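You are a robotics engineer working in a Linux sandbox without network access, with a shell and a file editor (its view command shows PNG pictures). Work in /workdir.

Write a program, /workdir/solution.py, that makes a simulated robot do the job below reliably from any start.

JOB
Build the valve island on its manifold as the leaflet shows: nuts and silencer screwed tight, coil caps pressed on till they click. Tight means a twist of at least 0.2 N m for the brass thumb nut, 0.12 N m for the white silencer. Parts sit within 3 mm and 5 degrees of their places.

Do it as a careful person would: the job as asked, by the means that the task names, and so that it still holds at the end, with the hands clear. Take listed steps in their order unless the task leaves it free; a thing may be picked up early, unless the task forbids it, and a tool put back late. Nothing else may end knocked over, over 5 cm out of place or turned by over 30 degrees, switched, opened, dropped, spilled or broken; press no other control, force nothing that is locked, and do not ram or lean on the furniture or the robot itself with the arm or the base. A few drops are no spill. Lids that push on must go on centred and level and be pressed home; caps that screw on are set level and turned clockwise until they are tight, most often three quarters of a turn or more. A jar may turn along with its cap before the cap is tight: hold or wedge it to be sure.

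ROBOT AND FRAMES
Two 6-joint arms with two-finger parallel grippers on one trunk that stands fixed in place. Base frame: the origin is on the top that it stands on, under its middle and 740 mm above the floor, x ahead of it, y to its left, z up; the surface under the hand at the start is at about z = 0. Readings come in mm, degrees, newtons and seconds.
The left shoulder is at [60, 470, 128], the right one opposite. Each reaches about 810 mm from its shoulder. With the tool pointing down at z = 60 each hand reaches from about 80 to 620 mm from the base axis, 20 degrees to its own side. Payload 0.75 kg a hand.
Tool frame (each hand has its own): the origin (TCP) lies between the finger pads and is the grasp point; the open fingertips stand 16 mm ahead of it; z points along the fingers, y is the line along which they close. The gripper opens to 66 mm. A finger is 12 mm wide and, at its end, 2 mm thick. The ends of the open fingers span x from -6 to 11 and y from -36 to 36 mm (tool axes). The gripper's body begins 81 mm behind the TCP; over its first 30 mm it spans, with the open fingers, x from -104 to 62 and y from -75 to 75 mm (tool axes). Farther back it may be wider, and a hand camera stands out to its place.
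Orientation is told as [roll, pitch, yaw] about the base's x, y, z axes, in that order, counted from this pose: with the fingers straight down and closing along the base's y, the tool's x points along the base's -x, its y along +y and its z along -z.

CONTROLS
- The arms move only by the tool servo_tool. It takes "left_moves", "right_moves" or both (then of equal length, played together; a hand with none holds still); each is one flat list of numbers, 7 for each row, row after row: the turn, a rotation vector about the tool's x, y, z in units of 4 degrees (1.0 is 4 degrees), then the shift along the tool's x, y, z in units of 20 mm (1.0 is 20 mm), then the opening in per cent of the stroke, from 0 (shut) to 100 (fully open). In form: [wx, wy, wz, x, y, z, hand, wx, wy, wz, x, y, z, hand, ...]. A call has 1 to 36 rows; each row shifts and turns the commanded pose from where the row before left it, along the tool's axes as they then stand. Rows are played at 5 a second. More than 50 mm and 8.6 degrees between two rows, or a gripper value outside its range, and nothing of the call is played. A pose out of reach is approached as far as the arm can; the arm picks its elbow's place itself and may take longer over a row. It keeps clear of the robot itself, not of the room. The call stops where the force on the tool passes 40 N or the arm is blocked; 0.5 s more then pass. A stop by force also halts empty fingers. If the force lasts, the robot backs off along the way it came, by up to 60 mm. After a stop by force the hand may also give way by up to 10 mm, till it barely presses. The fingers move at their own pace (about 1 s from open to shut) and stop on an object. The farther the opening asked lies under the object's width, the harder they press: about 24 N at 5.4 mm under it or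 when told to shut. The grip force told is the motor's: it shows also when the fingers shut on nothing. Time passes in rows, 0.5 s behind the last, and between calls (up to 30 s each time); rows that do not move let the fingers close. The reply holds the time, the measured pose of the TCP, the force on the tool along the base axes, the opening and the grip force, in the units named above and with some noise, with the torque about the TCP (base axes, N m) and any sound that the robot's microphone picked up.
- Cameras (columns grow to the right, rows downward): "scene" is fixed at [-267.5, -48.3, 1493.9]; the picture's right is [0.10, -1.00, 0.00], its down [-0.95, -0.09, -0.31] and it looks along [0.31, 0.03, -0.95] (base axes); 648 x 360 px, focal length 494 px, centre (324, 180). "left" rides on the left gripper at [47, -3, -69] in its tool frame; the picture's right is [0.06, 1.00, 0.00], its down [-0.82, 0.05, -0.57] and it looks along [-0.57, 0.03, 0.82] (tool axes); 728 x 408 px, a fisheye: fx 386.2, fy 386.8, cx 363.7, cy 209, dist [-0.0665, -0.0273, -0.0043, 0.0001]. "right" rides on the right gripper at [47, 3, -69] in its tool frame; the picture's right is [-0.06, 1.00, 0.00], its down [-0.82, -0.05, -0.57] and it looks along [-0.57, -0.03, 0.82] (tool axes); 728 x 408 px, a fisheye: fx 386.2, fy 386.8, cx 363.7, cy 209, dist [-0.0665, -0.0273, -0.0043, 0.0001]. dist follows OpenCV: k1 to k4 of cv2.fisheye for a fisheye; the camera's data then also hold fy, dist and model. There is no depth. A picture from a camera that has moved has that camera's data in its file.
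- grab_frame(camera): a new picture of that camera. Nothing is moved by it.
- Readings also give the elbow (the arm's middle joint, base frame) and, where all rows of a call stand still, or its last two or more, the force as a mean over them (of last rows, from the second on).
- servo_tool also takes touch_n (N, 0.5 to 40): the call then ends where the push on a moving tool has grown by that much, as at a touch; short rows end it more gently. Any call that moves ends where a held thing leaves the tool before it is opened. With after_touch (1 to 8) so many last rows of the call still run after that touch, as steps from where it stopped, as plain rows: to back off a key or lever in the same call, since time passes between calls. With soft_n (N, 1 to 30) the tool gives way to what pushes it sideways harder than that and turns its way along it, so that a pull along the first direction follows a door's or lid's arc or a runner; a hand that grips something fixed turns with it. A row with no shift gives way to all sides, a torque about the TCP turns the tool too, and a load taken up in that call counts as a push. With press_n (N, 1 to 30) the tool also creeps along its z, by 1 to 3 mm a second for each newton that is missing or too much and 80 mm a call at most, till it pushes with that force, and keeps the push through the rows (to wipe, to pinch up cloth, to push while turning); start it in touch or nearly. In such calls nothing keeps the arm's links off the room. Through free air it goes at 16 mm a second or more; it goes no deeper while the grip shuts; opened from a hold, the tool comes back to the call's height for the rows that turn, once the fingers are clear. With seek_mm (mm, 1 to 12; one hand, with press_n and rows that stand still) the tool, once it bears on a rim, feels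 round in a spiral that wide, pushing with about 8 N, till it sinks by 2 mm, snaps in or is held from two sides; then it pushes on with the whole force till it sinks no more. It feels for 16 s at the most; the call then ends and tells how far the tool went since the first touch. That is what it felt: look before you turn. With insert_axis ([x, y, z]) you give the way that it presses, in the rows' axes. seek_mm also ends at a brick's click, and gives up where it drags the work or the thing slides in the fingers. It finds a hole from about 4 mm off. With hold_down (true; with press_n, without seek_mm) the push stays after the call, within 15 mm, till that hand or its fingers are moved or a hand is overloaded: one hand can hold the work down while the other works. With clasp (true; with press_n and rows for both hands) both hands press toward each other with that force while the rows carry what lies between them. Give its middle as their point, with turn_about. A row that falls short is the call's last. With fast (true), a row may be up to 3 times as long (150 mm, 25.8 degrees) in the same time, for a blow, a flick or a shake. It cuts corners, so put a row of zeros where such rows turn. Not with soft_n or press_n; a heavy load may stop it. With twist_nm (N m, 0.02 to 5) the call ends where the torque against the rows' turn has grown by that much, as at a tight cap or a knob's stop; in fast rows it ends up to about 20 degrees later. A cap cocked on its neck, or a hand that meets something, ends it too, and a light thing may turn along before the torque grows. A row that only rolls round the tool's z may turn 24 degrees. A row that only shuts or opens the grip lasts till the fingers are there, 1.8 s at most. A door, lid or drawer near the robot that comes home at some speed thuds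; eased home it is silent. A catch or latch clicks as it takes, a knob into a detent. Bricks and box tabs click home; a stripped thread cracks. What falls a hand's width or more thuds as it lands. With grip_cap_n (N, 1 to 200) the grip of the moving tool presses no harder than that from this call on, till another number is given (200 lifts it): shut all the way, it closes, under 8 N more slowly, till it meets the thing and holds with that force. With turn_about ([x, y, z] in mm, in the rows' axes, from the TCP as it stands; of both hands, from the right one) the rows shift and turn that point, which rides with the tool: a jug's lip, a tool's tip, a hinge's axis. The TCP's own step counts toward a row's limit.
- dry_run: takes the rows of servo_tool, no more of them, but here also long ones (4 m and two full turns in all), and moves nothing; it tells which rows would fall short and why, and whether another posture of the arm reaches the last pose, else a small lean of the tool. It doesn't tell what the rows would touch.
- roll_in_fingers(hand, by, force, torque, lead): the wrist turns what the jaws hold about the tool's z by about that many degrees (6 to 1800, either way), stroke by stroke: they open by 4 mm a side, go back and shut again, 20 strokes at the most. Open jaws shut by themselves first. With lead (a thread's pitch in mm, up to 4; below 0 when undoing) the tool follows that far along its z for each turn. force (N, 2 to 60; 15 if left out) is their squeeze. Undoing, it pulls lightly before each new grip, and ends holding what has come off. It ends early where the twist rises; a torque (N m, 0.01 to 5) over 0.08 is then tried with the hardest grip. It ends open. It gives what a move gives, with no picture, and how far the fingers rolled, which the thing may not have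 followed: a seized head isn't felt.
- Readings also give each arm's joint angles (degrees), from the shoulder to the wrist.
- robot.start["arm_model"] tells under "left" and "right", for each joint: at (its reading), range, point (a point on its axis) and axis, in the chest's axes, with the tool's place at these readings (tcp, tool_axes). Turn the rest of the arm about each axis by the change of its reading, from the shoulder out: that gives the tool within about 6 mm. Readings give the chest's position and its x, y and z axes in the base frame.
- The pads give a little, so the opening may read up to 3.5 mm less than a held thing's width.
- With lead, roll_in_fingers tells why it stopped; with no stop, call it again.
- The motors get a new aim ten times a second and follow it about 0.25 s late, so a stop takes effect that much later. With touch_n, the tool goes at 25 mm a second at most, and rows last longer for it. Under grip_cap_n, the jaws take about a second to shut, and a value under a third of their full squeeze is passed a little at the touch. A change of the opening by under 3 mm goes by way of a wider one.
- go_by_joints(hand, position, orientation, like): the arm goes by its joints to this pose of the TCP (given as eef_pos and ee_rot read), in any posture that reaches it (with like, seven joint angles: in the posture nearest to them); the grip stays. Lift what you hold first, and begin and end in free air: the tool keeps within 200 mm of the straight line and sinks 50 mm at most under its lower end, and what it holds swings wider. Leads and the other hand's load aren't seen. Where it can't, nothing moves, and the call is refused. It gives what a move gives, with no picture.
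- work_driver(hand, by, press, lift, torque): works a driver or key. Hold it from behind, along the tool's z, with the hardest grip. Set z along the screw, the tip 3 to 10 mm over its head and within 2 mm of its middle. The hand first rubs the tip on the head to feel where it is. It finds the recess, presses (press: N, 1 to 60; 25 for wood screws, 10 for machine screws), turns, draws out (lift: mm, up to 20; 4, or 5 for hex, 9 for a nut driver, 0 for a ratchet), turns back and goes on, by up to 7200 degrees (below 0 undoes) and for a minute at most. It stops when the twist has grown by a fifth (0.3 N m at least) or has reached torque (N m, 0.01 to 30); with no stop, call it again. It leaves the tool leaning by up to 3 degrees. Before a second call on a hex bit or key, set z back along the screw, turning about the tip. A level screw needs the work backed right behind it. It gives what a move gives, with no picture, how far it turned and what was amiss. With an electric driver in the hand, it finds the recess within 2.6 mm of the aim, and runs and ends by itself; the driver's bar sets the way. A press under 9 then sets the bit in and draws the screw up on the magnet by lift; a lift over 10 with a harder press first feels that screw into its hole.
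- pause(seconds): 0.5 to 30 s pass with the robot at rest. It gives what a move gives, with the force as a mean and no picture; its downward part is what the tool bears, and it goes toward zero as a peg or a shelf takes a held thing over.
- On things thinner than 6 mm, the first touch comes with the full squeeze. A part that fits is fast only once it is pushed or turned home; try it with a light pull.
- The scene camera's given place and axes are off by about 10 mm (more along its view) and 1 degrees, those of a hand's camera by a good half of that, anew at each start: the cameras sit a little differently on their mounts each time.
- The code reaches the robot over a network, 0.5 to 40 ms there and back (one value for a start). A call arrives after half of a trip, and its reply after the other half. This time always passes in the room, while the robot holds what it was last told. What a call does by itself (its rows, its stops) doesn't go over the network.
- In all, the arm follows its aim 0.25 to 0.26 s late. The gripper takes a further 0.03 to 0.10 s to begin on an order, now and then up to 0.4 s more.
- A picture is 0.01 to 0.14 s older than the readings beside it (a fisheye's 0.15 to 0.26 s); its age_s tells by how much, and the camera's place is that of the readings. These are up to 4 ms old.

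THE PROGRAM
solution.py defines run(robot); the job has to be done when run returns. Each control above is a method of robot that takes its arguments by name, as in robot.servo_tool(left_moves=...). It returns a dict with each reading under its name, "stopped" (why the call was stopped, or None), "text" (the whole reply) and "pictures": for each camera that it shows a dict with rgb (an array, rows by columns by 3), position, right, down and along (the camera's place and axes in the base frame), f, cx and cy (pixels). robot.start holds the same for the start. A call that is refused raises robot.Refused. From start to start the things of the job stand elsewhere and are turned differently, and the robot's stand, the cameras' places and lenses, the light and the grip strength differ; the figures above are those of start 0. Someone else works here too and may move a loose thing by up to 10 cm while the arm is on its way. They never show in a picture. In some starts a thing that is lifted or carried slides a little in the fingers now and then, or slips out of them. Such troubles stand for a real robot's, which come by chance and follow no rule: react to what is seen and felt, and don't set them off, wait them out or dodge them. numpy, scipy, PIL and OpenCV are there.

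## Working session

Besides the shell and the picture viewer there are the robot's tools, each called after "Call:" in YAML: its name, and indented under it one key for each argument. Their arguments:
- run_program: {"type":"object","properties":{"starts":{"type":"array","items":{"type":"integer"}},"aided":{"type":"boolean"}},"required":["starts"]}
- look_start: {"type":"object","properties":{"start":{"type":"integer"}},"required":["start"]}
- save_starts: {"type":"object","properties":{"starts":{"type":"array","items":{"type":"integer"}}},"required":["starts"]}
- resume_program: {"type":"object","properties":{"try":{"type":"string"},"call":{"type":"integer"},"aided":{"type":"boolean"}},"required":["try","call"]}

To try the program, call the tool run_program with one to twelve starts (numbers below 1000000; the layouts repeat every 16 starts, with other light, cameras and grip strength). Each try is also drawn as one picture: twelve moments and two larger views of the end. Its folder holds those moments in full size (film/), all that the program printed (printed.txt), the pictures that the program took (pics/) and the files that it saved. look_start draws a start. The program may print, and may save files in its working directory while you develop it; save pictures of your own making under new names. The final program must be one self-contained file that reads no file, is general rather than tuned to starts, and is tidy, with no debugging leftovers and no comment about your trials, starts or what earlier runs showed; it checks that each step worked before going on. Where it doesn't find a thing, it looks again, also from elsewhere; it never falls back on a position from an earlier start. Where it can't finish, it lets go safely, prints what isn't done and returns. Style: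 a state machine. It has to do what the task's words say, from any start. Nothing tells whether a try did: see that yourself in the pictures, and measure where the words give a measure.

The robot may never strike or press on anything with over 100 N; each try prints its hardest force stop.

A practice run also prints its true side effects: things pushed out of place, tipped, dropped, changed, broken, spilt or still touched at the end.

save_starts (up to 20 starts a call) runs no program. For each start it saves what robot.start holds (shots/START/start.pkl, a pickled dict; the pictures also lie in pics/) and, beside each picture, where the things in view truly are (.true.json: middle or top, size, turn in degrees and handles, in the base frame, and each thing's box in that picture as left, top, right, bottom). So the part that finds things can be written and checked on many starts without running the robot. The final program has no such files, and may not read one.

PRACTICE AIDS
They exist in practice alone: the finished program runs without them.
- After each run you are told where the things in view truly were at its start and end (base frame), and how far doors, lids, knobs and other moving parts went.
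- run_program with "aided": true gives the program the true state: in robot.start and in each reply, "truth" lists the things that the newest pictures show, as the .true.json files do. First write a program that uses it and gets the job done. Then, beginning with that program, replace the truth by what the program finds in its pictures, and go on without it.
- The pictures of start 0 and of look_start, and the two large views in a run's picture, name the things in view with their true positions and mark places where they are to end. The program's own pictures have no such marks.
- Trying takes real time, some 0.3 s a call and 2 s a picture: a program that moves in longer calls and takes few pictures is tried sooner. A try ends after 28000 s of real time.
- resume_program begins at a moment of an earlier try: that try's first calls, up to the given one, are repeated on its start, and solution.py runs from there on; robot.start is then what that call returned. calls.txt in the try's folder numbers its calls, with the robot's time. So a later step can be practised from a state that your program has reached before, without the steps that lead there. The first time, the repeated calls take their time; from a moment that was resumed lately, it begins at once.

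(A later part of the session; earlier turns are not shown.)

```bash
cd /workdir && cat src/d_arm.py src/e_plan.py
```

```text
from c_vision import *


# ----------------------------------------------------------------------------------------------------- arms

class Trouble(Exception):
    """A step that did not work."""


class Seated(Trouble):
    """The twist has risen while a part was turned."""


class FellShort(Trouble):
    """The robot has kept the arm from a pose."""


class Arm:
    """One arm, moved by world poses. Its joints come to rest short of their aims, which is allowed for here."""

    STROKE = 66.0
    FRICTION = np.array([0.1, 0.8, 0.35, 0.12, 0.15, 0.15]) * DEG
    SAG = np.array([0, 1.05, 0.55, 0, -0.1, 0]) * DEG

    def __init__(self, robot, side):
        self.robot, self.side, self.sounds = robot, side, ""
        mount = inverse(tool_reading(robot.start, side)) @ camera_reading(robot.start["pictures"][side])
        self.calibration = Calibration(side, mount)
        self.read(robot.start)
        self.opening, self.sag = self.STROKE, self.SAG
        self.aim, self.goal, self.ways, self.aim_known = self.q, self.q, np.zeros(6), False

    def read(self, reply):
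        self.reply, self.width = reply, reply[self.side + "_width"]
        self.q = joints_for(self.side, tool_reading(reply, self.side))
        self.sounds += str(reply.get("heard") or "")
        return reply

    @property
    def pose(self):
        return self.calibration.tool(self.q)

    @property
    def meant(self):
        """Where the tool was last sent."""
        return self.calibration.tool(self.goal)

    @property
    def twist(self):
        """The torque that the tool feels against a clockwise turn."""
        return -tool_reading(self.reply, self.side)[:3, 2] @ self.reply[self.side + "_ft_torque"]

    @property
    def push(self):
        """The force with which the tool presses down."""
        return self.reply[self.side + "_force"][2]

    @property
    def shoulder(self):
        return apply(self.calibration.base, SHOULDERS[self.side])

    def reaches(self, pose):
        q = self.calibration.joints(pose)
        return bool(((q > JOINT_RANGE[0]) & (q < JOINT_RANGE[1])).all())

    def radius(self, places):
        return np.linalg.norm((places - self.shoulder)[..., :2], axis=-1)

    def wrist(self, pose):
        """The way from the shoulder to the wrist with the tool at this pose."""
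        return apply(pose, (0, 0, -HAND)) - self.shoulder

    def headroom(self, pose):
        """How far the tool can be lifted from this pose before the arm is stretched."""
        wrist = self.wrist(pose)
        return np.sqrt(max(601 ** 2 - wrist[:2] @ wrist[:2], 0)) - wrist[2]

    def admits(self, pose, margin):
        """Asks the robot whether the tool may come down on this pose, moved by the margin toward the nearest of its posts."""
        ways = [(post - pose[:3, 3]) * (1, 1, 0) for post in (self.shoulder, self.calibration.base[:3, 3])]
        way = min(ways, key=np.linalg.norm)
        pose = shift(*margin * way / np.linalg.norm(way)) @ pose
        aims = [self.calibration.joints(shift(z=height) @ pose) - self.sag for height in (120, 80, 50, 25, 0)]
        moves = [self.step(*pair) for pair in itertools.pairwise([*np.linspace(self.aim, aims[0], 9), *aims[1:]])]
        return f" {len(moves)} (" not in self.robot.dry_run(**self.rows(moves, self.opening))["text"]

    def look(self):
        self.data = self.robot.grab_frame(camera=self.side)["pictures"][self.side]
        return self.calibration.picture(self.data, self.width)

    def step(self, before, after):
        return to_vector(inverse(forward(self.side, before)) @ forward(self.side, after))

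    def rows(self, moves, opening):
        rows = [[*np.round(move / spread(4, 20), 8), 100 * opening / self.STROKE] for move in moves]
        return {self.side + "_moves": np.ravel(rows).tolist()}

    def servo(self, moves, **options):
        return self.read(self.robot.servo_tool(**self.rows(moves, self.opening), **options))

    def play(self, aims, **options):
        """Sends these joint aims as rows of the tool."""
        moves = []
        for aim in aims:
            sizes = np.linalg.norm(self.step(self.aim, aim).reshape(2, 3), axis=1) / (8 * DEG, 45)
            rolls_only = np.array_equal(aim[:5], self.aim[:5])
            count = 1 + int(abs(aim[5] - self.aim[5]) / (23 * DEG) if rolls_only else sizes.max())
            moves += [self.step(*pair) for pair in itertools.pairwise(np.linspace(self.aim, aim, count + 1))]
            self.aim = aim
        for first in range(0, len(moves), 36):
            reply = self.servo(moves[first:first + 36], **options)
            if reply["stopped"]:
                self.name_aim()
                raise Seated() if "torque grew" in reply["stopped"] else Trouble(reply["stopped"])
            if "out of reach" in reply["text"]:
                self.name_aim()
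                raise FellShort(f"the {self.side} arm fell short")

    def name_aim(self):
        """Sets the aim anew to where the tool rests; a stop or a search leaves it unknown."""
        self.aim, self.goal, self.ways = self.q - self.sag, self.q, np.zeros(6)
        pose = forward(self.side, self.aim) @ DOWN
        try:
            self.read(self.robot.go_by_joints(
                hand=self.side, position=pose[:3, 3].tolist(), like=self.reply[self.side + "_joint angles"],
                orientation=Rotation.from_matrix(pose[:3, :3]).as_euler("xyz", degrees=True).tolist()))
            self.aim_known = True
        except self.robot.Refused:
            self.aim, self.aim_known = self.q, False

    def follow(self, poses, learn=0.0):
        """Goes through these poses, a row each. A move that ends in free air can learn how the joints sag."""
        self.follow_joints([self.calibration.joints(pose) for pose in poses], learn)

    def follow_joints(self, path, learn):
        start, aims = self.goal, [self.aim]
        for q in path:
            moving = np.abs(q - self.goal) > 0.04 * DEG
            self.ways = np.where(moving, np.sign(q - self.goal), self.ways)
            self.goal = np.where(moving, q, self.goal)
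            aims.append(np.where(moving, q - self.sag + self.ways * self.FRICTION, aims[-1]))
        self.play(aims[1:] + aims[-1:])
        if learn and np.abs(self.q - self.goal).max() > 4 * DEG:
            self.name_aim()
            raise Trouble(f"the {self.side} arm is not where it was sent")
        lesson = learn * self.aim_known * (self.q - self.goal) * (self.goal != start)
        self.sag = np.clip(self.sag + lesson, self.SAG - 1.5 * DEG, self.SAG + 1.5 * DEG)

    def glide(self, goal, step=5.0):
        """Goes straight to a pose nearby, by step a row."""
        self.follow(straight_way(self.meant, goal, step))

    def lift(self, height, step=6.0):
        self.glide(shift(z=np.clip(self.headroom(self.meant), 0, height)) @ self.meant, step)

    def land(self, goal, tolerance, tries=4):
        """Comes down on the goal till it is that near sideways; every joint arrives the same way each time."""
        swing, drop = np.array([0.45, 0, 0, -1.0, 0, 1.0]) * DEG, np.clip(self.headroom(goal), 6, 13)
        for _ in range(tries):
            path = [self.calibration.joints(shift(z=share * drop) @ goal) - aside * swing
                    for share, aside in ((1, 1), (1, 1), (0.77, 0.6), (0.54, 0.25), (0.35, 0), (0.15, 0), (0, 0))]
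            rows = 1 + int(np.linalg.norm(self.meant[:3, 3] - goal[:3, 3] - drop * UP) / 12)
            self.follow_joints([*np.linspace(self.goal, path[0], rows + 1)[1:-1], *path], learn=0.6)
            if apart(self.pose, goal) < tolerance:
                return

    def relaxed(self):
        """Returns the aim that takes the load off what the tool touches, and makes it the goal."""
        self.goal, self.ways = self.q, np.zeros(6)
        return self.q - self.sag

    def grip(self, opening, rows=3, aim=None, **options):
        self.opening = float(np.clip(opening, 0, self.STROKE))
        self.play([self.aim if aim is None else aim] * rows, **options)

    def roll_to(self, angle, step=22 * DEG, **options):
        """Turns the last joint alone, by step a row, and rests there."""
        angles = np.linspace(self.aim[5], angle, 2 + int(abs(angle - self.aim[5]) / step))
        self.goal = np.r_[self.goal[:5], angle]
        self.play([np.r_[self.aim[:5], each] for each in (*angles[1:], angle, angle)], **options)

    def seek(self):
        """Presses down lightly and feels round for a hole; tells whether the tool sank."""
        down, height = -tool_reading(self.reply, self.side)[2, :3], self.pose[2, 3]
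        self.servo(np.zeros((4, 6)), press_n=12, seek_mm=4, insert_axis=down.tolist())
        self.name_aim()
        return self.pose[2, 3] < height - 2
from d_arm import *


# ------------------------------------------------------------------------------------------------- planning

SUPPLE_REACH = 586.0  # With the wrist farther from the shoulder, the arm is too stiff and sticky to fit a part.


@dataclass(eq=False)
class Part:
    kind: Kind
    pose: np.ndarray
    mounted: bool = False
    fast: bool = False  # Whether it has clicked home or is tight.
    confirmed: bool = False  # Whether it has just been seen from several sides.
    tried: list = field(default_factory=list)  # The tool's poses with which it was not taken.


def find_parts(pictures, kind, count, things, least, shunned=(), near=None):
    """Up to so many parts of this kind with at least that support, besides the known things and the shunned poses."""
    tried, found = list(shunned), []
    for _, seed in spot_bar(pictures, things)[:6] if kind is BAR else spot(pictures, kind, things, near):
        if len(found) >= count + 8 or sum(each.support > 0.65 for each in found) >= count:
            break
        if any(apart(seed, pose) < 12 for pose in tried) or clearance(apply(seed, [(0, 0, 3)]), things) < 6:
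            continue
        tried.append(seed)
        shown = [len(picture.edge_rows(kind.shape, seed, things, 3)) / np.linalg.norm(picture.eye - seed[:3, 3])
                 for picture in pictures]
        views = [pictures[i] for i in np.argsort(shown)[::-1][:3] if shown[i] > 0.4 * max(shown)]
        if views:
            found.append(identify(views, kind, seed, things))
    parts = []
    for each in sorted(found, key=lambda each: -each.support):
        if each.support > least and all(apart(each.pose, part.pose) > 0.8 * kind.width for part in parts):
            parts.append(Part(kind, each.pose))
    return parts[:count]


class BareTable:
    """The places of the table that some picture has shown bare."""

    def __init__(self):
        xs, ys = (np.arange(low, high, 3) for low, high in TABLE.T)
        self.points = grid(xs, ys, [0]).reshape(len(xs), len(ys), 3)
        self.bare = np.zeros((len(xs), len(ys)), bool)

    def add(self, picture):
        colours, seen = picture.colours(self.points)
        rough = cv2.morphologyEx(colours.mean(2), cv2.MORPH_GRADIENT, np.ones((3, 3)))
        near = np.linalg.norm(self.points - picture.eye, axis=2) < 520
        even = seen & near & (rough < 0.07) & (np.ptp(colours, axis=2) < 0.07) & (np.abs(colours.mean(2) - 0.95) < 0.3)
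        self.bare |= cv2.erode(even.astype(np.uint8), np.ones((5, 5))) > 0

    def at(self, points):
        cells = np.clip(np.round((points[:, :2] - TABLE[0]) / 3).astype(int), 0, np.array(self.bare.shape) - 1)
        return self.bare[tuple(cells.T)]


def around(pose, things, radius=170.0):
    """The things that a hand at this pose might touch."""
    return [(shape, own) for shape, own in things if apart(pose, own) < radius + np.linalg.norm(shape.bounds)]


def alike(kind, pose):
    """The poses in which the part would stand just as in this one."""
    count = kind.ends or 12
    return [pose @ turn(2, 2 * np.pi * k / count) for k in range(count)]


def lean_and_yaw(tool):
    """Splits the tool's turn into a yaw of the upright tool and the rotation vector that then leans it."""
    axis = np.cross(tool[:3, 2], UP)
    lean = axis * np.arccos(np.clip(-tool[2, 2], -1, 1)) / (np.linalg.norm(axis) + 1e-12)
    return lean, heading(from_vector([*-lean, 0, 0, 0]) @ tool @ DOWN)


def crossing(arm, goal, via, step):
    """The tool's poses on a level way to over the goal, straight but for a bend over via, with the wrist kept in range."""
    (lean, yaw), (last_lean, last_yaw) = lean_and_yaw(arm.meant), lean_and_yaw(goal)
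    change = arm.calibration.joints(goal) - arm.goal
    swing = last_yaw - yaw + 2 * np.pi * np.round((change[0] - change[5] - last_yaw + yaw) / (2 * np.pi))
    corners = np.array([arm.meant[:2, 3], *([] if via is None else [via]), goal[:2, 3]])
    along = np.r_[0, np.cumsum(np.linalg.norm(np.diff(corners, axis=0), axis=1) + 1e-6)]
    count = 2 + int(max(along[-1] / step, abs(swing) / (7 * DEG), np.linalg.norm(last_lean - lean) / (4 * DEG)))
    return [from_vector([*lean + share * (last_lean - lean), *(np.interp(share * along[-1], along, c) for c in corners.T),
                         min(arm.meant[2, 3], goal[2, 3])]) @ turn(2, yaw + share * swing) @ DOWN
            for share in np.linspace(0, 1, count)]


def clear_lift(arm, pose, points, things, floor, margin):
    """How far the pose must be lifted for these points of the tool to clear the things, and the room then left."""
    points, things, most = apply(pose, points), around(pose, things), min(arm.headroom(pose), 330 - pose[2, 3])
    lift = max(0, floor - points[:, 2].min())
    while True:
        lift = min(lift, most)
        room = min(clearance(points + lift * UP, things, margin), points[:, 2].min() + lift - 5)
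        if room >= margin or lift == most:
            return lift, room
        lift += max(6, margin - room)


def route(arm, goal, points, things, floor, step, margin=15.0):
    """The poses of a way to the goal that keeps these points of the tool over the floor and clear of the things."""
    best, least = None, np.inf
    for via in (None, *itertools.product((-220, -120, 0), (-340, -200, 0, 200, 340))):
        poses, lifts = crossing(arm, goal, via, step), []
        cost = step * len(poses) + 60 * (via is not None)
        for pose in poses:
            if cost < least:
                lift, room = clear_lift(arm, pose, points, things, floor, margin)
                cost += step * lift / 100 + 8 * (margin - room) if room > 2 else np.inf
                lifts.append(lift)
        if cost < least:
            for end, pose in ((0, arm.meant), (-1, goal)):
                lifts[end] = max(lifts[end], pose[2, 3] - poses[end][2, 3])
            slopes = 16 * np.abs(np.subtract.outer(range(len(poses)), range(len(poses))))
            poses = [shift(z=min(lift, arm.headroom(pose))) @ pose for lift, pose in zip((lifts - slopes).max(1), poses)]
            if all(map(arm.reaches, poses[1:-1])):
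                best, least = poses, cost
    if best is None:
        raise Trouble(f"the {arm.side} arm has no free way")
    return best


def standing(pose):
    """The pose without a tilt that is too small to matter."""
    return level(pose) if tilt(pose) < 6 * DEG else pose


@dataclass(eq=False)
class Grasp:
    """A way to take a part: the tool's pose in the part's frame, once the fingers have straightened it."""
    arm: Arm
    part: Part
    grip: np.ndarray
    skew: float  # How far from square to the part the fingers come down.
    fitting: bool  # Whether the part can be fitted when held so.
    score: float = 0.0

    @property
    def width(self):
        return round(self.part.kind.width / np.cos(self.skew) + 16 * abs(np.sin(self.skew)))

    @property
    def tool(self):
        """The tool's pose for taking the part, lifted where an open finger would else be in the table."""
        tips = shift(*apply(self.grip, (4, 0, 16)))
        tool = standing(self.part.pose) @ tips @ turn(2, self.skew) @ inverse(tips) @ self.grip
        return shift(z=max(0, -apply(tool, hand_points(self.width + 10))[:, 2].min())) @ tool

    def room(self, things):
        """The room round the open hand as it takes the part, and the opening that leaves the most."""
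        tool, openings = self.tool, [min(self.width + gap, Arm.STROKE) for gap in (16, 10, 6)]
        return max((min((each - self.width) / 2, clearance(apply(tool, hand_points(each)), things)), each) for each in openings)


def grasps(arms, part, things, pitches=(0, -15, 15, -30, 30, -45, 45, -60, 60), skewed=False):
    """The ways to take the part where it stands, best first; skewed ones are for parts that are hard to get at."""
    kind, found, things = part.kind, [], around(part.pose, things)
    yaws = np.arange(0, 360, 180 if kind.ends else 30) * DEG
    places = (0, -0.28 * kind.length, 0.28 * kind.length) if skewed else kind.places
    skews = (0, -20, 20, -38, 38) if skewed and kind.ends else (0,)
    hold = max(kind.hold, kind.top - 10) if skewed else kind.hold
    for arm, yaw, pitch, place, skew in itertools.product(arms, yaws, sorted({*pitches, *kind.leans}), places, skews):
        along = shift(x=place) @ turn(2, yaw) if kind.ends else turn(2, yaw) @ shift(x=place)
        grip = shift(z=hold + 4 * abs(np.sin(pitch * DEG))) @ along @ turn(1, pitch * DEG) @ DOWN @ shift(-4, 0, -16)
        grasp = Grasp(arm, part, grip, skew * DEG, pitch in kind.leans and not skewed)
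        tool = grasp.tool
        if arm.headroom(tool) > 50 and arm.reaches(tool) and arm.reaches(shift(z=50) @ tool):
            points, room = apply(tool, hand_points(kind.width)), grasp.room(things)[0]
            if room > 1 and points[np.linalg.norm(points - tool[:3, 3], axis=1) > 60, 2].min() > 10:
                awkward = (abs(pitch) / (8 if pitch in kind.leans else 4) + abs(place) / 8 + abs(skew) / 8
                           + max(0, abs(arm.calibration.joints(tool)[5]) / DEG - 135) / 10
                           + max(0, np.linalg.norm(arm.wrist(tool)) - 565) / 6)
                failed = sum(max(0, tool[:3, 0] @ other[:3, 0]) ** 4 for other in part.tried)
                grasp.score = min(room, 6) - awkward - 3 * failed
                found.append(grasp)
    return sorted(found, key=lambda grasp: -grasp.score)


def room_to_put(arm, kind, tool, things, above):
    """How much room the opened hand has at this pose; below zero if it cannot come down there from above."""
    if not (arm.reaches(tool) and arm.reaches(shift(z=above) @ tool)):
        return -1.0
    return clearance(apply(shift(z=4) @ tool, hand_points(kind.width + 8)), things, 8)


def turning_pose(arm, kind, seat):
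    """The upright pose on a round part's axis with the last joint at zero."""
    pose = tool_pose(seat[:3, 3] + (kind.hold + 16) * UP)
    return pose @ turn(2, -arm.calibration.joints(pose)[5])


def best_seat(arm, kind, grip, seat, things):
    """Of the ways round that the part may sit, the one that suits this grip best: (room, pose)."""
    if kind.twist and not arm.reaches(shift(z=40) @ turning_pose(arm, kind, seat)):
        return -1.0, seat
    things = around(seat, things)
    options = [(room_to_put(arm, kind, pose @ grip, things, kind.entry + 17), pose) for pose in alike(kind, seat)
               if np.linalg.norm(arm.wrist(shift(z=kind.entry) @ pose @ grip)) < SUPPLE_REACH]
    return max(options, key=lambda option: option[0] + np.cos(heading(option[1] @ grip @ DOWN)), default=(-1.0, seat))


def fits_directly(grasp, seat, things):
    return grasp.fitting and best_seat(grasp.arm, grasp.part.kind, grasp.grip, seat, things)[0] > 1
```

```bash
cd /workdir && sed -n 1,280p src/f_job.py
```

```text
from e_plan import *


# -------------------------------------------------------------------------------------------------- the job

# Poses of the right tool in the base frame (x, y, z, yaw and pitch in degrees); the left one's are mirrored.
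PARK = (270, -410, 270, 0, 10)
FINGER_VIEW = (250, -250, 220, 0, 25)
FIRST_VIEWS = [(300, -120, 240, 15, 10), (240, -110, 290, 30, 10), (300, -220, 280, 80, 15), (220, -140, 330, 10, 10)]
SURVEY_VIEWS = [(220, -140, 340, -90, 30), (300, -420, 300, -90, 30), (340, -380, 300, -30, 15),
                (300, -300, 300, 60, 15), (300, -300, 300, 120, 15), (240, -110, 290, 30, 10)]
AMPLE = 14.0


class Job:
    """The state machine: each state is a method that returns the next one."""

    PATIENCE = 60  # How many states one step of the leaflet may take.

    def __init__(self, robot):
        self.robot = robot
        self.arms = [Arm(robot, side) for side in SHOULDERS]
        self.steps, self.parts, self.fixed, self.bare = leaflet_steps(), [], [], BareTable()
        self.shunned = {kind: [] for kind in KINDS}
        self.arm, self.part, self.grasp, self.grip, self.spot, self.seat = None, None, None, None, None, None
        self.effort, self.rounds, self.calibrated = 0, 0, False

    def run(self, state):
        while state and self.effort < self.PATIENCE:
            self.effort += 1
            try:
                state = state()
            except (Trouble, self.robot.Refused) as trouble:
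                print(f"Trouble: {trouble}")
                state = self.recover
        self.finish()

    # -- moving and looking

    def things(self, *but):
        return self.fixed + [(part.kind.shape, part.pose) for part in self.parts if part not in but]

    def holds(self):
        return self.grip is not None and self.arm.opening == 0 and self.part.kind.width - 4 < self.arm.width < self.grasp.width + 4

    def view_pose(self, arm, view):
        x, y, z, yaw, pitch = view
        sign = -1 if arm.side == "left" else 1
        return arm.calibration.base @ tool_pose((x, sign * y, z), sign * yaw * DEG, pitch * DEG)

    def use(self, arm):
        """Makes this the working arm, with the other one out of its way."""
        if self.arm not in (None, arm):
            self.travel(self.view_pose(self.arm, PARK))
        self.arm = arm

    def travel(self, goal, opening=Arm.STROKE, floor=80):
        """Goes to the goal: low and slowly with a part, else over the floor and with the fingers set on the way."""
        arm = self.arm
        if not arm.aim_known:
            arm.name_aim()
        if self.grip is None:
            poses = route(arm, goal, hand_points(opening)[::2], self.things(), floor, step=30)
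            arm.follow(straight_way(arm.meant, poses[0], 15))
            arm.opening, rise = opening, []
        else:
            points = np.r_[hand_points(self.part.kind.width)[::2], apply(inverse(self.grip), self.part.kind.points)]
            poses = route(arm, goal, points, self.things(self.part), floor=24, step=18)
            rise = straight_way(arm.meant, poses[0], 12)
        arm.follow(rise + poses[1:] + straight_way(poses[-1], goal, 15), learn=0.5)

    def hand_room(self, pose):
        """The room round the open hand at this pose, up to what is ample; below zero if the pose is out of reach."""
        return clearance(apply(pose, hand_points(Arm.STROKE)), self.things(), AMPLE) if self.arm.reaches(pose) else -1

    def gaze(self, point, yaw, pitch, distance):
        """The tool's pose that has this point between the open fingers in the picture."""
        pose = tool_pose((0, 0, 0), yaw, pitch)
        return shift(*point - apply(pose @ self.arm.calibration.mount, (0, 0.2 * distance, distance))) @ pose

    def look_at(self, point, distance, yaws):
        """A list with a picture of the point, taken along the first of these yaws that the arm can manage."""
        for yaw, pitch, farther in itertools.product(yaws, (0, -15, 15, -30), (0, 50, -30)):
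            pose = self.gaze(point, yaw, pitch * DEG, distance + farther)
            if self.hand_room(pose) == AMPLE and self.arm.headroom(pose) > 10:
                with suppress(Trouble):
                    self.travel(pose)
                    return [self.arm.look()]
        return []

    # -- getting to know the arms and the table

    def calibrate(self):
        for arm in self.arms:
            self.use(arm)
            self.travel(self.view_pose(arm, PARK))
        for arm in self.arms:
            self.use(arm)
            self.fixed = [(ROBOT, arm.calibration.base)]
            self.find_fingers()
            self.find_world()
            self.travel(self.view_pose(arm, PARK))
            self.arm = None
        self.fixed = [(ROBOT, self.arms[0].calibration.base), (MANIFOLD, np.eye(4)), self.fixed[2]]
        self.calibrated = True
        return self.survey

    def find_fingers(self):
        arm = self.arm
        for view in (FINGER_VIEW, *SURVEY_VIEWS):
            self.travel(self.view_pose(arm, view))
            shots = []
            for opening in (23, Arm.STROKE):
                arm.grip(opening)
                arm.look()
                shots.append((arm.data, arm.width))
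            if arm.calibration.see_fingers(shots):
                return
        raise Trouble(f"the {arm.side} camera does not show the fingers")

    def find_world(self):
        arm, calibration = self.arm, self.arm.calibration
        for view in FIRST_VIEWS:
            self.travel(self.view_pose(arm, view))
            picture = arm.look()
            found = find_manifold(picture)
            if found.support > 0.7:
                break
        else:
            raise Trouble("the manifold was not found")
        calibration.see_manifold(arm.data, picture, found)
        self.fixed = [(ROBOT, calibration.base), (MANIFOLD, np.eye(4)), (LEAFLET, shift(x=120) @ LEAFLET_LEAN)]
        sign = 1 if arm.side == "left" else -1
        for yaw, pitch, distance in ((70, 0, 225), (0, 5, 195), (-60, 10, 215), (20, -15, 200), (120, 15, 215)):
            views = (self.gaze(np.array([0, sign * y, DECK]), -sign * yaw * DEG, pitch * DEG, distance) for y in range(40, 140, 10))
            goal = next((pose for pose in views if arm.reaches(shift(z=15) @ pose) and self.hand_room(pose) == AMPLE), None)
            if goal is not None:
                self.travel(goal)
                self.see_manifold(arm.look(), 20)
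        if len(calibration.sightings) < 4:
            raise Trouble(f"the {arm.side} arm could not be calibrated")

    def see_manifold(self, picture, slack):
        views, offsets = [(picture, MANIFOLD)], steps(slack, 2)
        start = scan(views, [turn(2, yaw * DEG) for yaw in steps(4, 2)], grid(offsets, offsets, [0]), 2, every=3)[0][1]
        found = fit(views, start, spread(3, 15), reaches=(12, 10, 8, 6, 4, 3, 2, 2))
        if found.support > 0.65:
            self.arm.calibration.see_manifold(self.arm.data, picture, found)

    def look_around(self):
        """Pictures of the whole table, each time from other places."""
        pictures, aside = [], np.array([25, -20, -15, 20, 0]) * (0, 1, -1)[self.rounds % 3]
        self.rounds += 1
        for arm in sorted(self.arms, key=lambda arm: arm is not self.arm):
            self.use(arm)
            shots = []
            for view in SURVEY_VIEWS:
                if arm.reaches(self.view_pose(arm, view + aside)):
                    self.travel(self.view_pose(arm, view + aside))
                    shots.append(arm.look())
            table = grid(np.arange(-400, 130, 20), steps(560, 20), [0])
            arm.calibration.grey = np.median(np.concatenate(
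                [colours[seen] * shot.grey for shot in shots for colours, seen in [shot.colours(table)]]), axis=0)
            for shot in shots:
                shot.grey = arm.calibration.grey
                self.bare.add(shot)
            pictures += shots
        return pictures

    def missing(self, kind):
        return kind.count - sum(part.kind is kind for part in self.parts)

    def survey(self):
        """Looks over the table for the parts that are not known, and once more for those that did not show."""
        pictures = []
        for least in (0.55, 0.42):
            pictures += self.look_around()
            self.fixed[2] = LEAFLET, find_leaflet(pictures)[0]
            for kind in filter(self.missing, KINDS):
                self.parts += find_parts(pictures, kind, self.missing(kind), self.things(), least, self.shunned[kind])
            if not any(map(self.missing, KINDS)):
                break
        for kind in filter(self.missing, KINDS):
            self.shunned[kind].clear()
        return self.choose

    # -- one part after another

    def choose(self):
        """Picks the part for the next step and a way to take it; it goes by way of the table if it must."""
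        if not self.steps:
            return None
        kind, seat = self.steps[0]
        candidates = [part for part in self.parts if part.kind is kind and not part.mounted]
        if not candidates:
            self.effort += 10
            return self.survey
        for grasp in itertools.islice(self.options(candidates, seat), 10):
            direct = grasp.part.kind is kind and fits_directly(grasp, seat, self.things(grasp.part))
            spot = None if direct else self.relay_spot(grasp.part, grasp.arm, grasp.grip)
            if direct or spot is not None:
                self.part, self.grasp, self.spot, self.seat = grasp.part, grasp, spot, None
                return self.approach
        self.part = candidates[self.effort % len(candidates)]
        self.effort += 6
        raise Trouble(f"no {kind.name} can be taken")

    def options(self, candidates, seat):
        """The grasps to try: plain ones, then skewed ones, then those for a loose part that is in the fingers' way."""
        def worth(grasp):
            direct = fits_directly(grasp, seat, self.things(grasp.part))
            return grasp.score + 20 * direct + 3 * (grasp.part is self.part) - apart(grasp.part.pose, seat) / 200

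        for skewed, margin in ((False, 6), (True, 6), (True, 1), (True, -3)):
            found = [grasp for part in candidates for grasp in grasps(self.arms, part, self.things(part), skewed=skewed)]
            yield from (grasp for grasp in sorted(found, key=worth, reverse=True) if grasp.arm.admits(grasp.tool, margin))
        for part, other in itertools.product(candidates, self.parts):
            if not other.mounted and other.kind is not part.kind and apart(part.pose, other.pose) < 200:
                if grasps(self.arms, part, self.things(part, other)):
                    yield from grasps(self.arms, other, self.things(other))[:4]

    def relay_spot(self, part, arm, grip):
        """A free place on the table where this arm can put the part, and from where it can go to its seat."""
        kind, things = part.kind, self.things(part)
        seat = next(seat for each, seat in self.steps if each is kind)
        taker = min(self.arms, key=lambda each: each.radius(seat[:3, 3]))
        places = grid(np.arange(-330, 120, 8), steps(500, 8), [0])
        places = places[self.bare.at(places) & (arm.radius(places) > 260) & (taker.radius(places) > 260)]
        far = np.maximum(arm.radius(places), taker.radius(places))
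        ways = np.linalg.norm(places - seat[:3, 3], axis=1) + np.linalg.norm(places - part.pose[:3, 3], axis=1)
        places = places[far < 600][np.argsort((np.maximum(far, 500) + 0.1 * ways)[far < 600])]
        outline, tries = grid(steps(kind.length / 2 + 3, 3), steps(kind.width / 2 + 9, 3), [0]), 0
        for place, yaw in itertools.product(places, np.arange(0, 360, 30) * DEG):
            pose = shift(*place) @ turn(2, yaw)
            if (self.bare.at(apply(pose, outline)).all() and room_to_put(arm, kind, pose @ grip, things, 60) > 5
                    and clearance(apply(pose, kind.points), things) > 15):
                if any(grasp.score > 3 and fits_directly(grasp, seat, things)
                       for grasp in grasps([taker], Part(kind, pose), things, pitches=())):
                    return pose
                tries += 1
                if tries > 60:
                    return None
        return None

    def approach(self):
        """Looks at the part and its neighbours from just above."""
        part, grasp, kind = self.part, self.grasp, self.part.kind
        self.use(grasp.arm)
        tool, pictures = grasp.tool, []
        part.tried.append(tool)
        if kind is BAR:
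            hole = min(apply(part.pose, [(-STUD_Y, 0, 8), (STUD_Y, 0, 8)]), key=self.arm.radius)
            pictures = self.look_at(hole, 160, heading(tool @ DOWN) + np.array([0, 40, -40, 90, -90]) * DEG)
        views = (shift(z=15) @ tool @ shift(x=back, z=-lift) for lift in range(30, 150, 10) for back in (20, 10, 0))
        goal = max(views, key=self.hand_room)
        if self.hand_room(goal) < 3:
            raise Trouble(f"there is no view of the {kind.name}")
        self.travel(goal)
        pictures.append(self.arm.look())
        found = identify(pictures, kind, part.pose, self.things(part))
        if found.support > 0.5:
            part.pose = found.pose
        elif not part.confirmed:
            return self.search
        part.confirmed = False
        for other in self.parts:
            if other is not part and not other.mounted and other.kind is not BAR and apart(other.pose, part.pose) < 70:
                found = examine(pictures, other.kind, other.pose, self.things(other))
                other.pose = found.pose if found.support > 0.65 and found.points > 60 else other.pose
        self.bare.add(pictures[-1])
        new = grasp.tool
        if (apart(new, tool) < 15 and new[:3, 0] @ tool[:3, 0] > np.cos(15 * DEG) and self.arm.reaches(new)
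                and grasp.room(self.things(part))[0] > 0.8):
            return self.pick
        part.tried.pop()
        return self.choose

    def pick(self):
        arm, part, kind = self.arm, self.part, self.part.kind
        tool = self.grasp.tool
```

```bash
cd /workdir && sed -n 281,540p src/f_job.py
```

```text
        over = shift(*(kind.top - kind.hold + 5) * standing(part.pose)[:3, 2]) @ tool
        self.travel(shift(z=13) @ over, self.grasp.room(self.things(part))[1], floor=0)
        arm.land(over, 1.2, tries=3)
        with suppress(FellShort):
            arm.glide(tool, 4)
        if arm.pose[2, 3] - tool[2, 3] > 7:
            raise Trouble(f"the fingers cannot get down beside the {kind.name}")
        arm.grip(0, rows=4, aim=arm.relaxed(), grip_cap_n=200)
        # The fingers centre and straighten the part; only its place along and up them is left as it was.
        off = to_vector(inverse(arm.pose) @ part.pose @ self.grasp.grip) * (0, 1, 0, 1, 0, 1)
        self.grip = self.grasp.grip @ inverse(from_vector(off))
        if not self.holds():
            raise Trouble(f"the fingers missed the {kind.name}")
        part.tried.clear()
        arm.lift(25)
        return self.mount if self.spot is None else self.put_down

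    def see_held(self, picture):
        """Finds how the part sits in the fingers, where it may have slid or tipped."""
        if not self.holds():
            raise Trouble(f"the {self.part.kind.name} has left the fingers")
        kind, tool = self.part.kind, picture.pose @ inverse(self.arm.calibration.mount)
        views, pose, pads = [(picture, kind.shape)], tool @ inverse(self.grip), tool @ shift(4, 0, 12)
        tipped = [pads @ turn(1, angle * DEG) @ inverse(pads) @ pose for angle in steps(10, 2 if kind is BAR else 5)]
        starts = scan(views, tipped, grid(steps(7, 0.7), [0], steps(7, 0.7)) @ tool[:3, :3].T, 2.5, every=3)
        fits = [fit(views, start, spread(0.6, 1.5), reaches=(6, 4, 3, 2, 2)) for start in (pose, starts[0][1], starts[1][1])]
        found = max(fits, key=lambda each: each.support + 0.06 * (each is fits[0]))
        self.grip = inverse(found.pose) @ tool
        return found

    def see_island(self, picture, others):
        island = Group([(MANIFOLD, np.eye(4))] + [(part.kind.shape, part.pose) for part in self.parts if part.mounted])
        return fit([(picture, island)], np.eye(4), spread(0.1, (0.6, 0.6, 0.3)), others, reaches=(5, 4, 3, 2, 2))

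    def let_go(self):
        arm = self.arm
        self.part.pose, self.grip = standing(arm.pose @ inverse(self.grip)), None
        arm.play([arm.relaxed()])
        arm.grip(arm.width + 9)

    def back_off(self):
        self.arm.lift(self.part.kind.top - self.part.kind.hold + 12)

    def put_down(self):
        arm = self.arm
        self.travel(shift(z=25) @ self.spot @ self.grip)
        self.see_held(arm.look())
        arm.glide(shift(z=-1.5) @ self.spot @ self.grip, 4)
        self.let_go()
        self.part.pose[2, 3] = self.spot[2, 3]
        self.back_off()
        return self.choose

    def aim_at_seat(self):
        """Looks at the held part and the island; returns the tool's pose that puts the part on its seat."""
        picture = self.arm.look()
        held = self.see_held(picture)
        return self.see_island(picture, [(self.part.kind.shape, held.pose)]).pose @ self.seat @ self.grip

    def lower(self, goal):
        """Lowers the held part to the goal in stages, till it bears on something."""
        arm = self.arm
        for height in [*np.arange(arm.meant[2, 3] - goal[2, 3] - 7, 0, -8), -2]:
            arm.glide(shift(z=height) @ goal, 3.6)
            if arm.pose[2, 3] - goal[2, 3] - height > 3.5:
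                return

    def mount(self):
        """Lowers the held part onto its seat, and feels for the way in where it meets a rim."""
        arm, part, kind = self.arm, self.part, self.part.kind
        self.seat = best_seat(arm, kind, self.grip, self.steps[0][1], self.things(part))[1]
        self.travel(shift(z=kind.entry + 15) @ self.seat @ self.grip)
        arm.sounds = ""

        def stuck():
            return arm.pose[2, 3] - goal[2, 3] > kind.short + 2.5

        for _ in range(3):
            goal = self.aim_at_seat()
            arm.land(shift(z=kind.entry + 2.5) @ goal, 0.7)
            self.lower(goal)
            if stuck():
                goal = self.aim_at_seat()
            if stuck() and apart(arm.pose, goal) < 3 and arm.seek() and stuck():
                self.lower(shift(*(arm.pose - goal)[:2, 3]) @ goal)
            if not stuck():
                break
            arm.lift(goal[2, 3] + kind.entry + 12 - arm.meant[2, 3])
        else:
            raise Trouble(f"the {kind.name} does not go on")
        part.fast = kind is CAP and self.push_home(12)
        self.let_go()
        if kind.twist:
            return self.screw
        self.back_off()
        return self.check

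    def push_home(self, force):
        """Pushes down step by step, up to that force; tells whether the cap has clicked."""
        arm = self.arm
        for _ in range(6):
            if "snap" not in arm.sounds and arm.push < force:
                arm.glide(shift(z=-4) @ arm.meant, 2)
        return "snap" in arm.sounds

    def take_for_turning(self, angle):
        """Takes the round part on its seat anew, upright and with the last joint at this angle."""
        arm, kind = self.arm, self.part.kind
        pose = turning_pose(arm, kind, shift(z=2) @ self.seat) @ turn(2, angle) @ shift(x=-1.5)
        arm.grip(kind.width + 12)
        if np.linalg.norm((arm.meant - pose)[:3, 3]) > 4 or tilt(arm.meant @ DOWN) > 2 * DEG:
            arm.glide(shift(z=4) @ pose @ turn(2, arm.goal[5] - angle), 3)
        arm.roll_to(angle)
        if apart(arm.pose, pose) > 1.5 or abs(arm.pose[2, 3] - pose[2, 3]) > 2.2:
            arm.land(pose, 1.3, tries=2)
        arm.grip(0, grip_cap_n=kind.squeeze)
        if abs(arm.width - kind.width) > 4:
            raise Trouble(f"the fingers missed the {kind.name}")

    def screw(self):
        """Turns the part down stroke by stroke, till the twist rises."""
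        self.effort += 2
        try:
            for _ in range(14):
                self.take_for_turning(-145 * DEG)
                self.arm.roll_to(125 * DEG, step=12 * DEG, twist_nm=0.1)
                if self.arm.twist > 0.14:
                    break
        except Seated:
            pass
        return self.tighten

    def tighten(self):
        """Turns on by small steps, till the wrist feels well over the twist that makes the part tight."""
        arm, kind, twist = self.arm, self.part.kind, 0.0
        ample = 1.25 * kind.twist + 0.07
        for _ in range(3):
            self.take_for_turning(np.clip(arm.goal[5], -145 * DEG, 90 * DEG))
            start, last = arm.pose, arm.goal[5] + 50 * DEG
            while twist < ample and arm.goal[5] < last and apart(arm.pose, start) < 4.5:
                arm.roll_to(arm.goal[5] + 3.5 * DEG)
                twist = max(twist, arm.twist)
            if not 0.14 < twist < ample:
                break
        arm.grip(kind.width + 12)
        if twist < kind.twist + 0.05:
            return self.screw
        self.part.fast = True
        self.back_off()
        return self.check

    def press(self):
        """Pushes on a cap's top with the shut fingers."""
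        arm = self.arm
        top = shift(*self.seat[:3, 3] + CAP.top * UP - arm.meant[:3, 3]) @ arm.meant @ shift(-4, 0, -16)
        arm.glide(shift(z=14) @ top)
        arm.grip(0, grip_cap_n=200)
        arm.land(shift(z=8) @ top, 1.0)
        arm.glide(shift(z=-3) @ top, 2)
        self.part.fast = self.push_home(18) or arm.push > 15
        arm.lift(22)
        arm.grip(CAP.width + 8)
        return self.check

    def see_seated(self, pictures):
        """The part's pose on the island if the pictures show it over its seat, else None."""
        kind, seat, others = self.part.kind, self.seat, self.things(self.part)
        for picture in pictures:
            island, views = self.see_island(picture, [(kind.shape, seat)]).pose, [(picture, kind.shape)]
            start = scan(views, [island @ seat], grid(steps(3, 0.75), steps(3, 0.75), steps(8, 0.75)), 2, others)[0][1]
            fits = [fit(views, pose, spread(1, 1), others) for pose in (island @ seat, start)]
            found = max(fits, key=lambda each: each.support + 0.05 * (each is fits[0]))
            off = to_vector(inverse(island @ seat) @ found.pose)
            if (found.support > 0.45 and np.hypot(*off[3:5]) < 2.4 and np.linalg.norm(off[:3]) < 4 * DEG
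                    and (abs(off[5]) < 2.4 or (kind.twist or kind is CAP) and not self.part.fast)):
                return inverse(island) @ found.pose
        return None

    def check(self):
        """Looks whether the part sits on its seat, in doubt also from other sides."""
        part, kind, seat = self.part, self.part.kind, self.seat
        pose, yaw = self.see_seated([self.arm.look()]), heading(self.arm.meant @ DOWN)
        for swings in ((0, 30, -30), (70, -70, 45, -45)):
            if pose is None:
                pose = self.see_seated(self.look_at(apply(seat, kind.top * UP), 170, yaw + np.array(swings) * DEG))
        if pose is None and not part.fast:
            print(f"The {kind.name} does not sit on its seat.")
            return self.search
        if not part.fast and (kind.twist or kind is CAP):
            part.pose = pose
            self.travel(shift(z=30) @ turning_pose(self.arm, kind, seat), kind.width + 12, floor=0)
            return self.screw if kind.twist else self.press
        part.pose, part.mounted = seat if pose is None else shift(*pose[:2, 3], seat[2, 3]) @ turn(2, heading(pose)), True
        self.steps.pop(0)
        self.part, self.seat, self.effort = None, None, 0
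        return self.choose

    # -- when something has gone wrong

    def search(self):
        """Looks from three sides round the place where the part was last."""
        part, place, self.seat = self.part, self.part.pose[:3, 3], None
        self.use(min(self.arms, key=lambda arm: arm.radius(place)))
        line = np.arctan2(*(place - self.arm.shoulder)[1::-1])
        pictures = [picture for swing in (-75 * DEG, 75 * DEG, 0)
                    for picture in self.look_at(place, 250, line + swing * np.array([1, 0.6, 0.3]))]
        self.parts.remove(part)
        found = identify(pictures, part.kind, part.pose, self.things())
        again = [Part(part.kind, found.pose)] if found.support > 0.55 else find_parts(
            pictures, part.kind, 1, self.things(), 0.55, near=place)
        if not again or len(part.tried) > 4:
            self.shunned[part.kind].append(part.pose)
            self.part, self.effort = None, self.effort + 5
            return self.survey
        part.pose, part.confirmed = again[0].pose, True
        self.parts.append(part)
        return self.choose

    def recover(self):
        """Frees the hand after a trouble, and takes up the work from what can be seen."""
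        arm, part = self.arm, self.part
        if self.holds():
            arm.lift(part.kind.entry + 15 if self.seat is not None else 10)
            spot = self.relay_spot(part, arm, self.grip)
            self.spot, self.seat = part.pose if spot is None else spot, None
            return self.put_down
        if self.grip is not None:
            last, self.grip = arm.pose @ inverse(self.grip), None
            part.pose = level(last) if self.seat is not None and apart(last, self.seat) < 5 else shift(z=-last[2, 3]) @ level(last)
        arm.grip(max(arm.width + 8, arm.opening))
        arm.lift(40)
        if not self.calibrated:
            self.effort += 15
            return self.calibrate
        if part is None:
            return self.survey
        return self.check if self.seat is not None and apart(part.pose, self.seat) < 5 else self.search

    def finish(self):
        """Lets go of what is still held, parks the arms and tells what is left."""
        try:
            if self.holds():
                self.recover()()
            self.travel(self.view_pose(self.arm, PARK))
        except (Trouble, self.robot.Refused) as trouble:
            print(f"Trouble: {trouble}")
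        print("Not done: " + ", ".join(kind.name for kind, _ in self.steps) if self.steps else "The valve island is built.")


def run(robot):
    job = Job(robot)
    job.run(job.calibrate)
```

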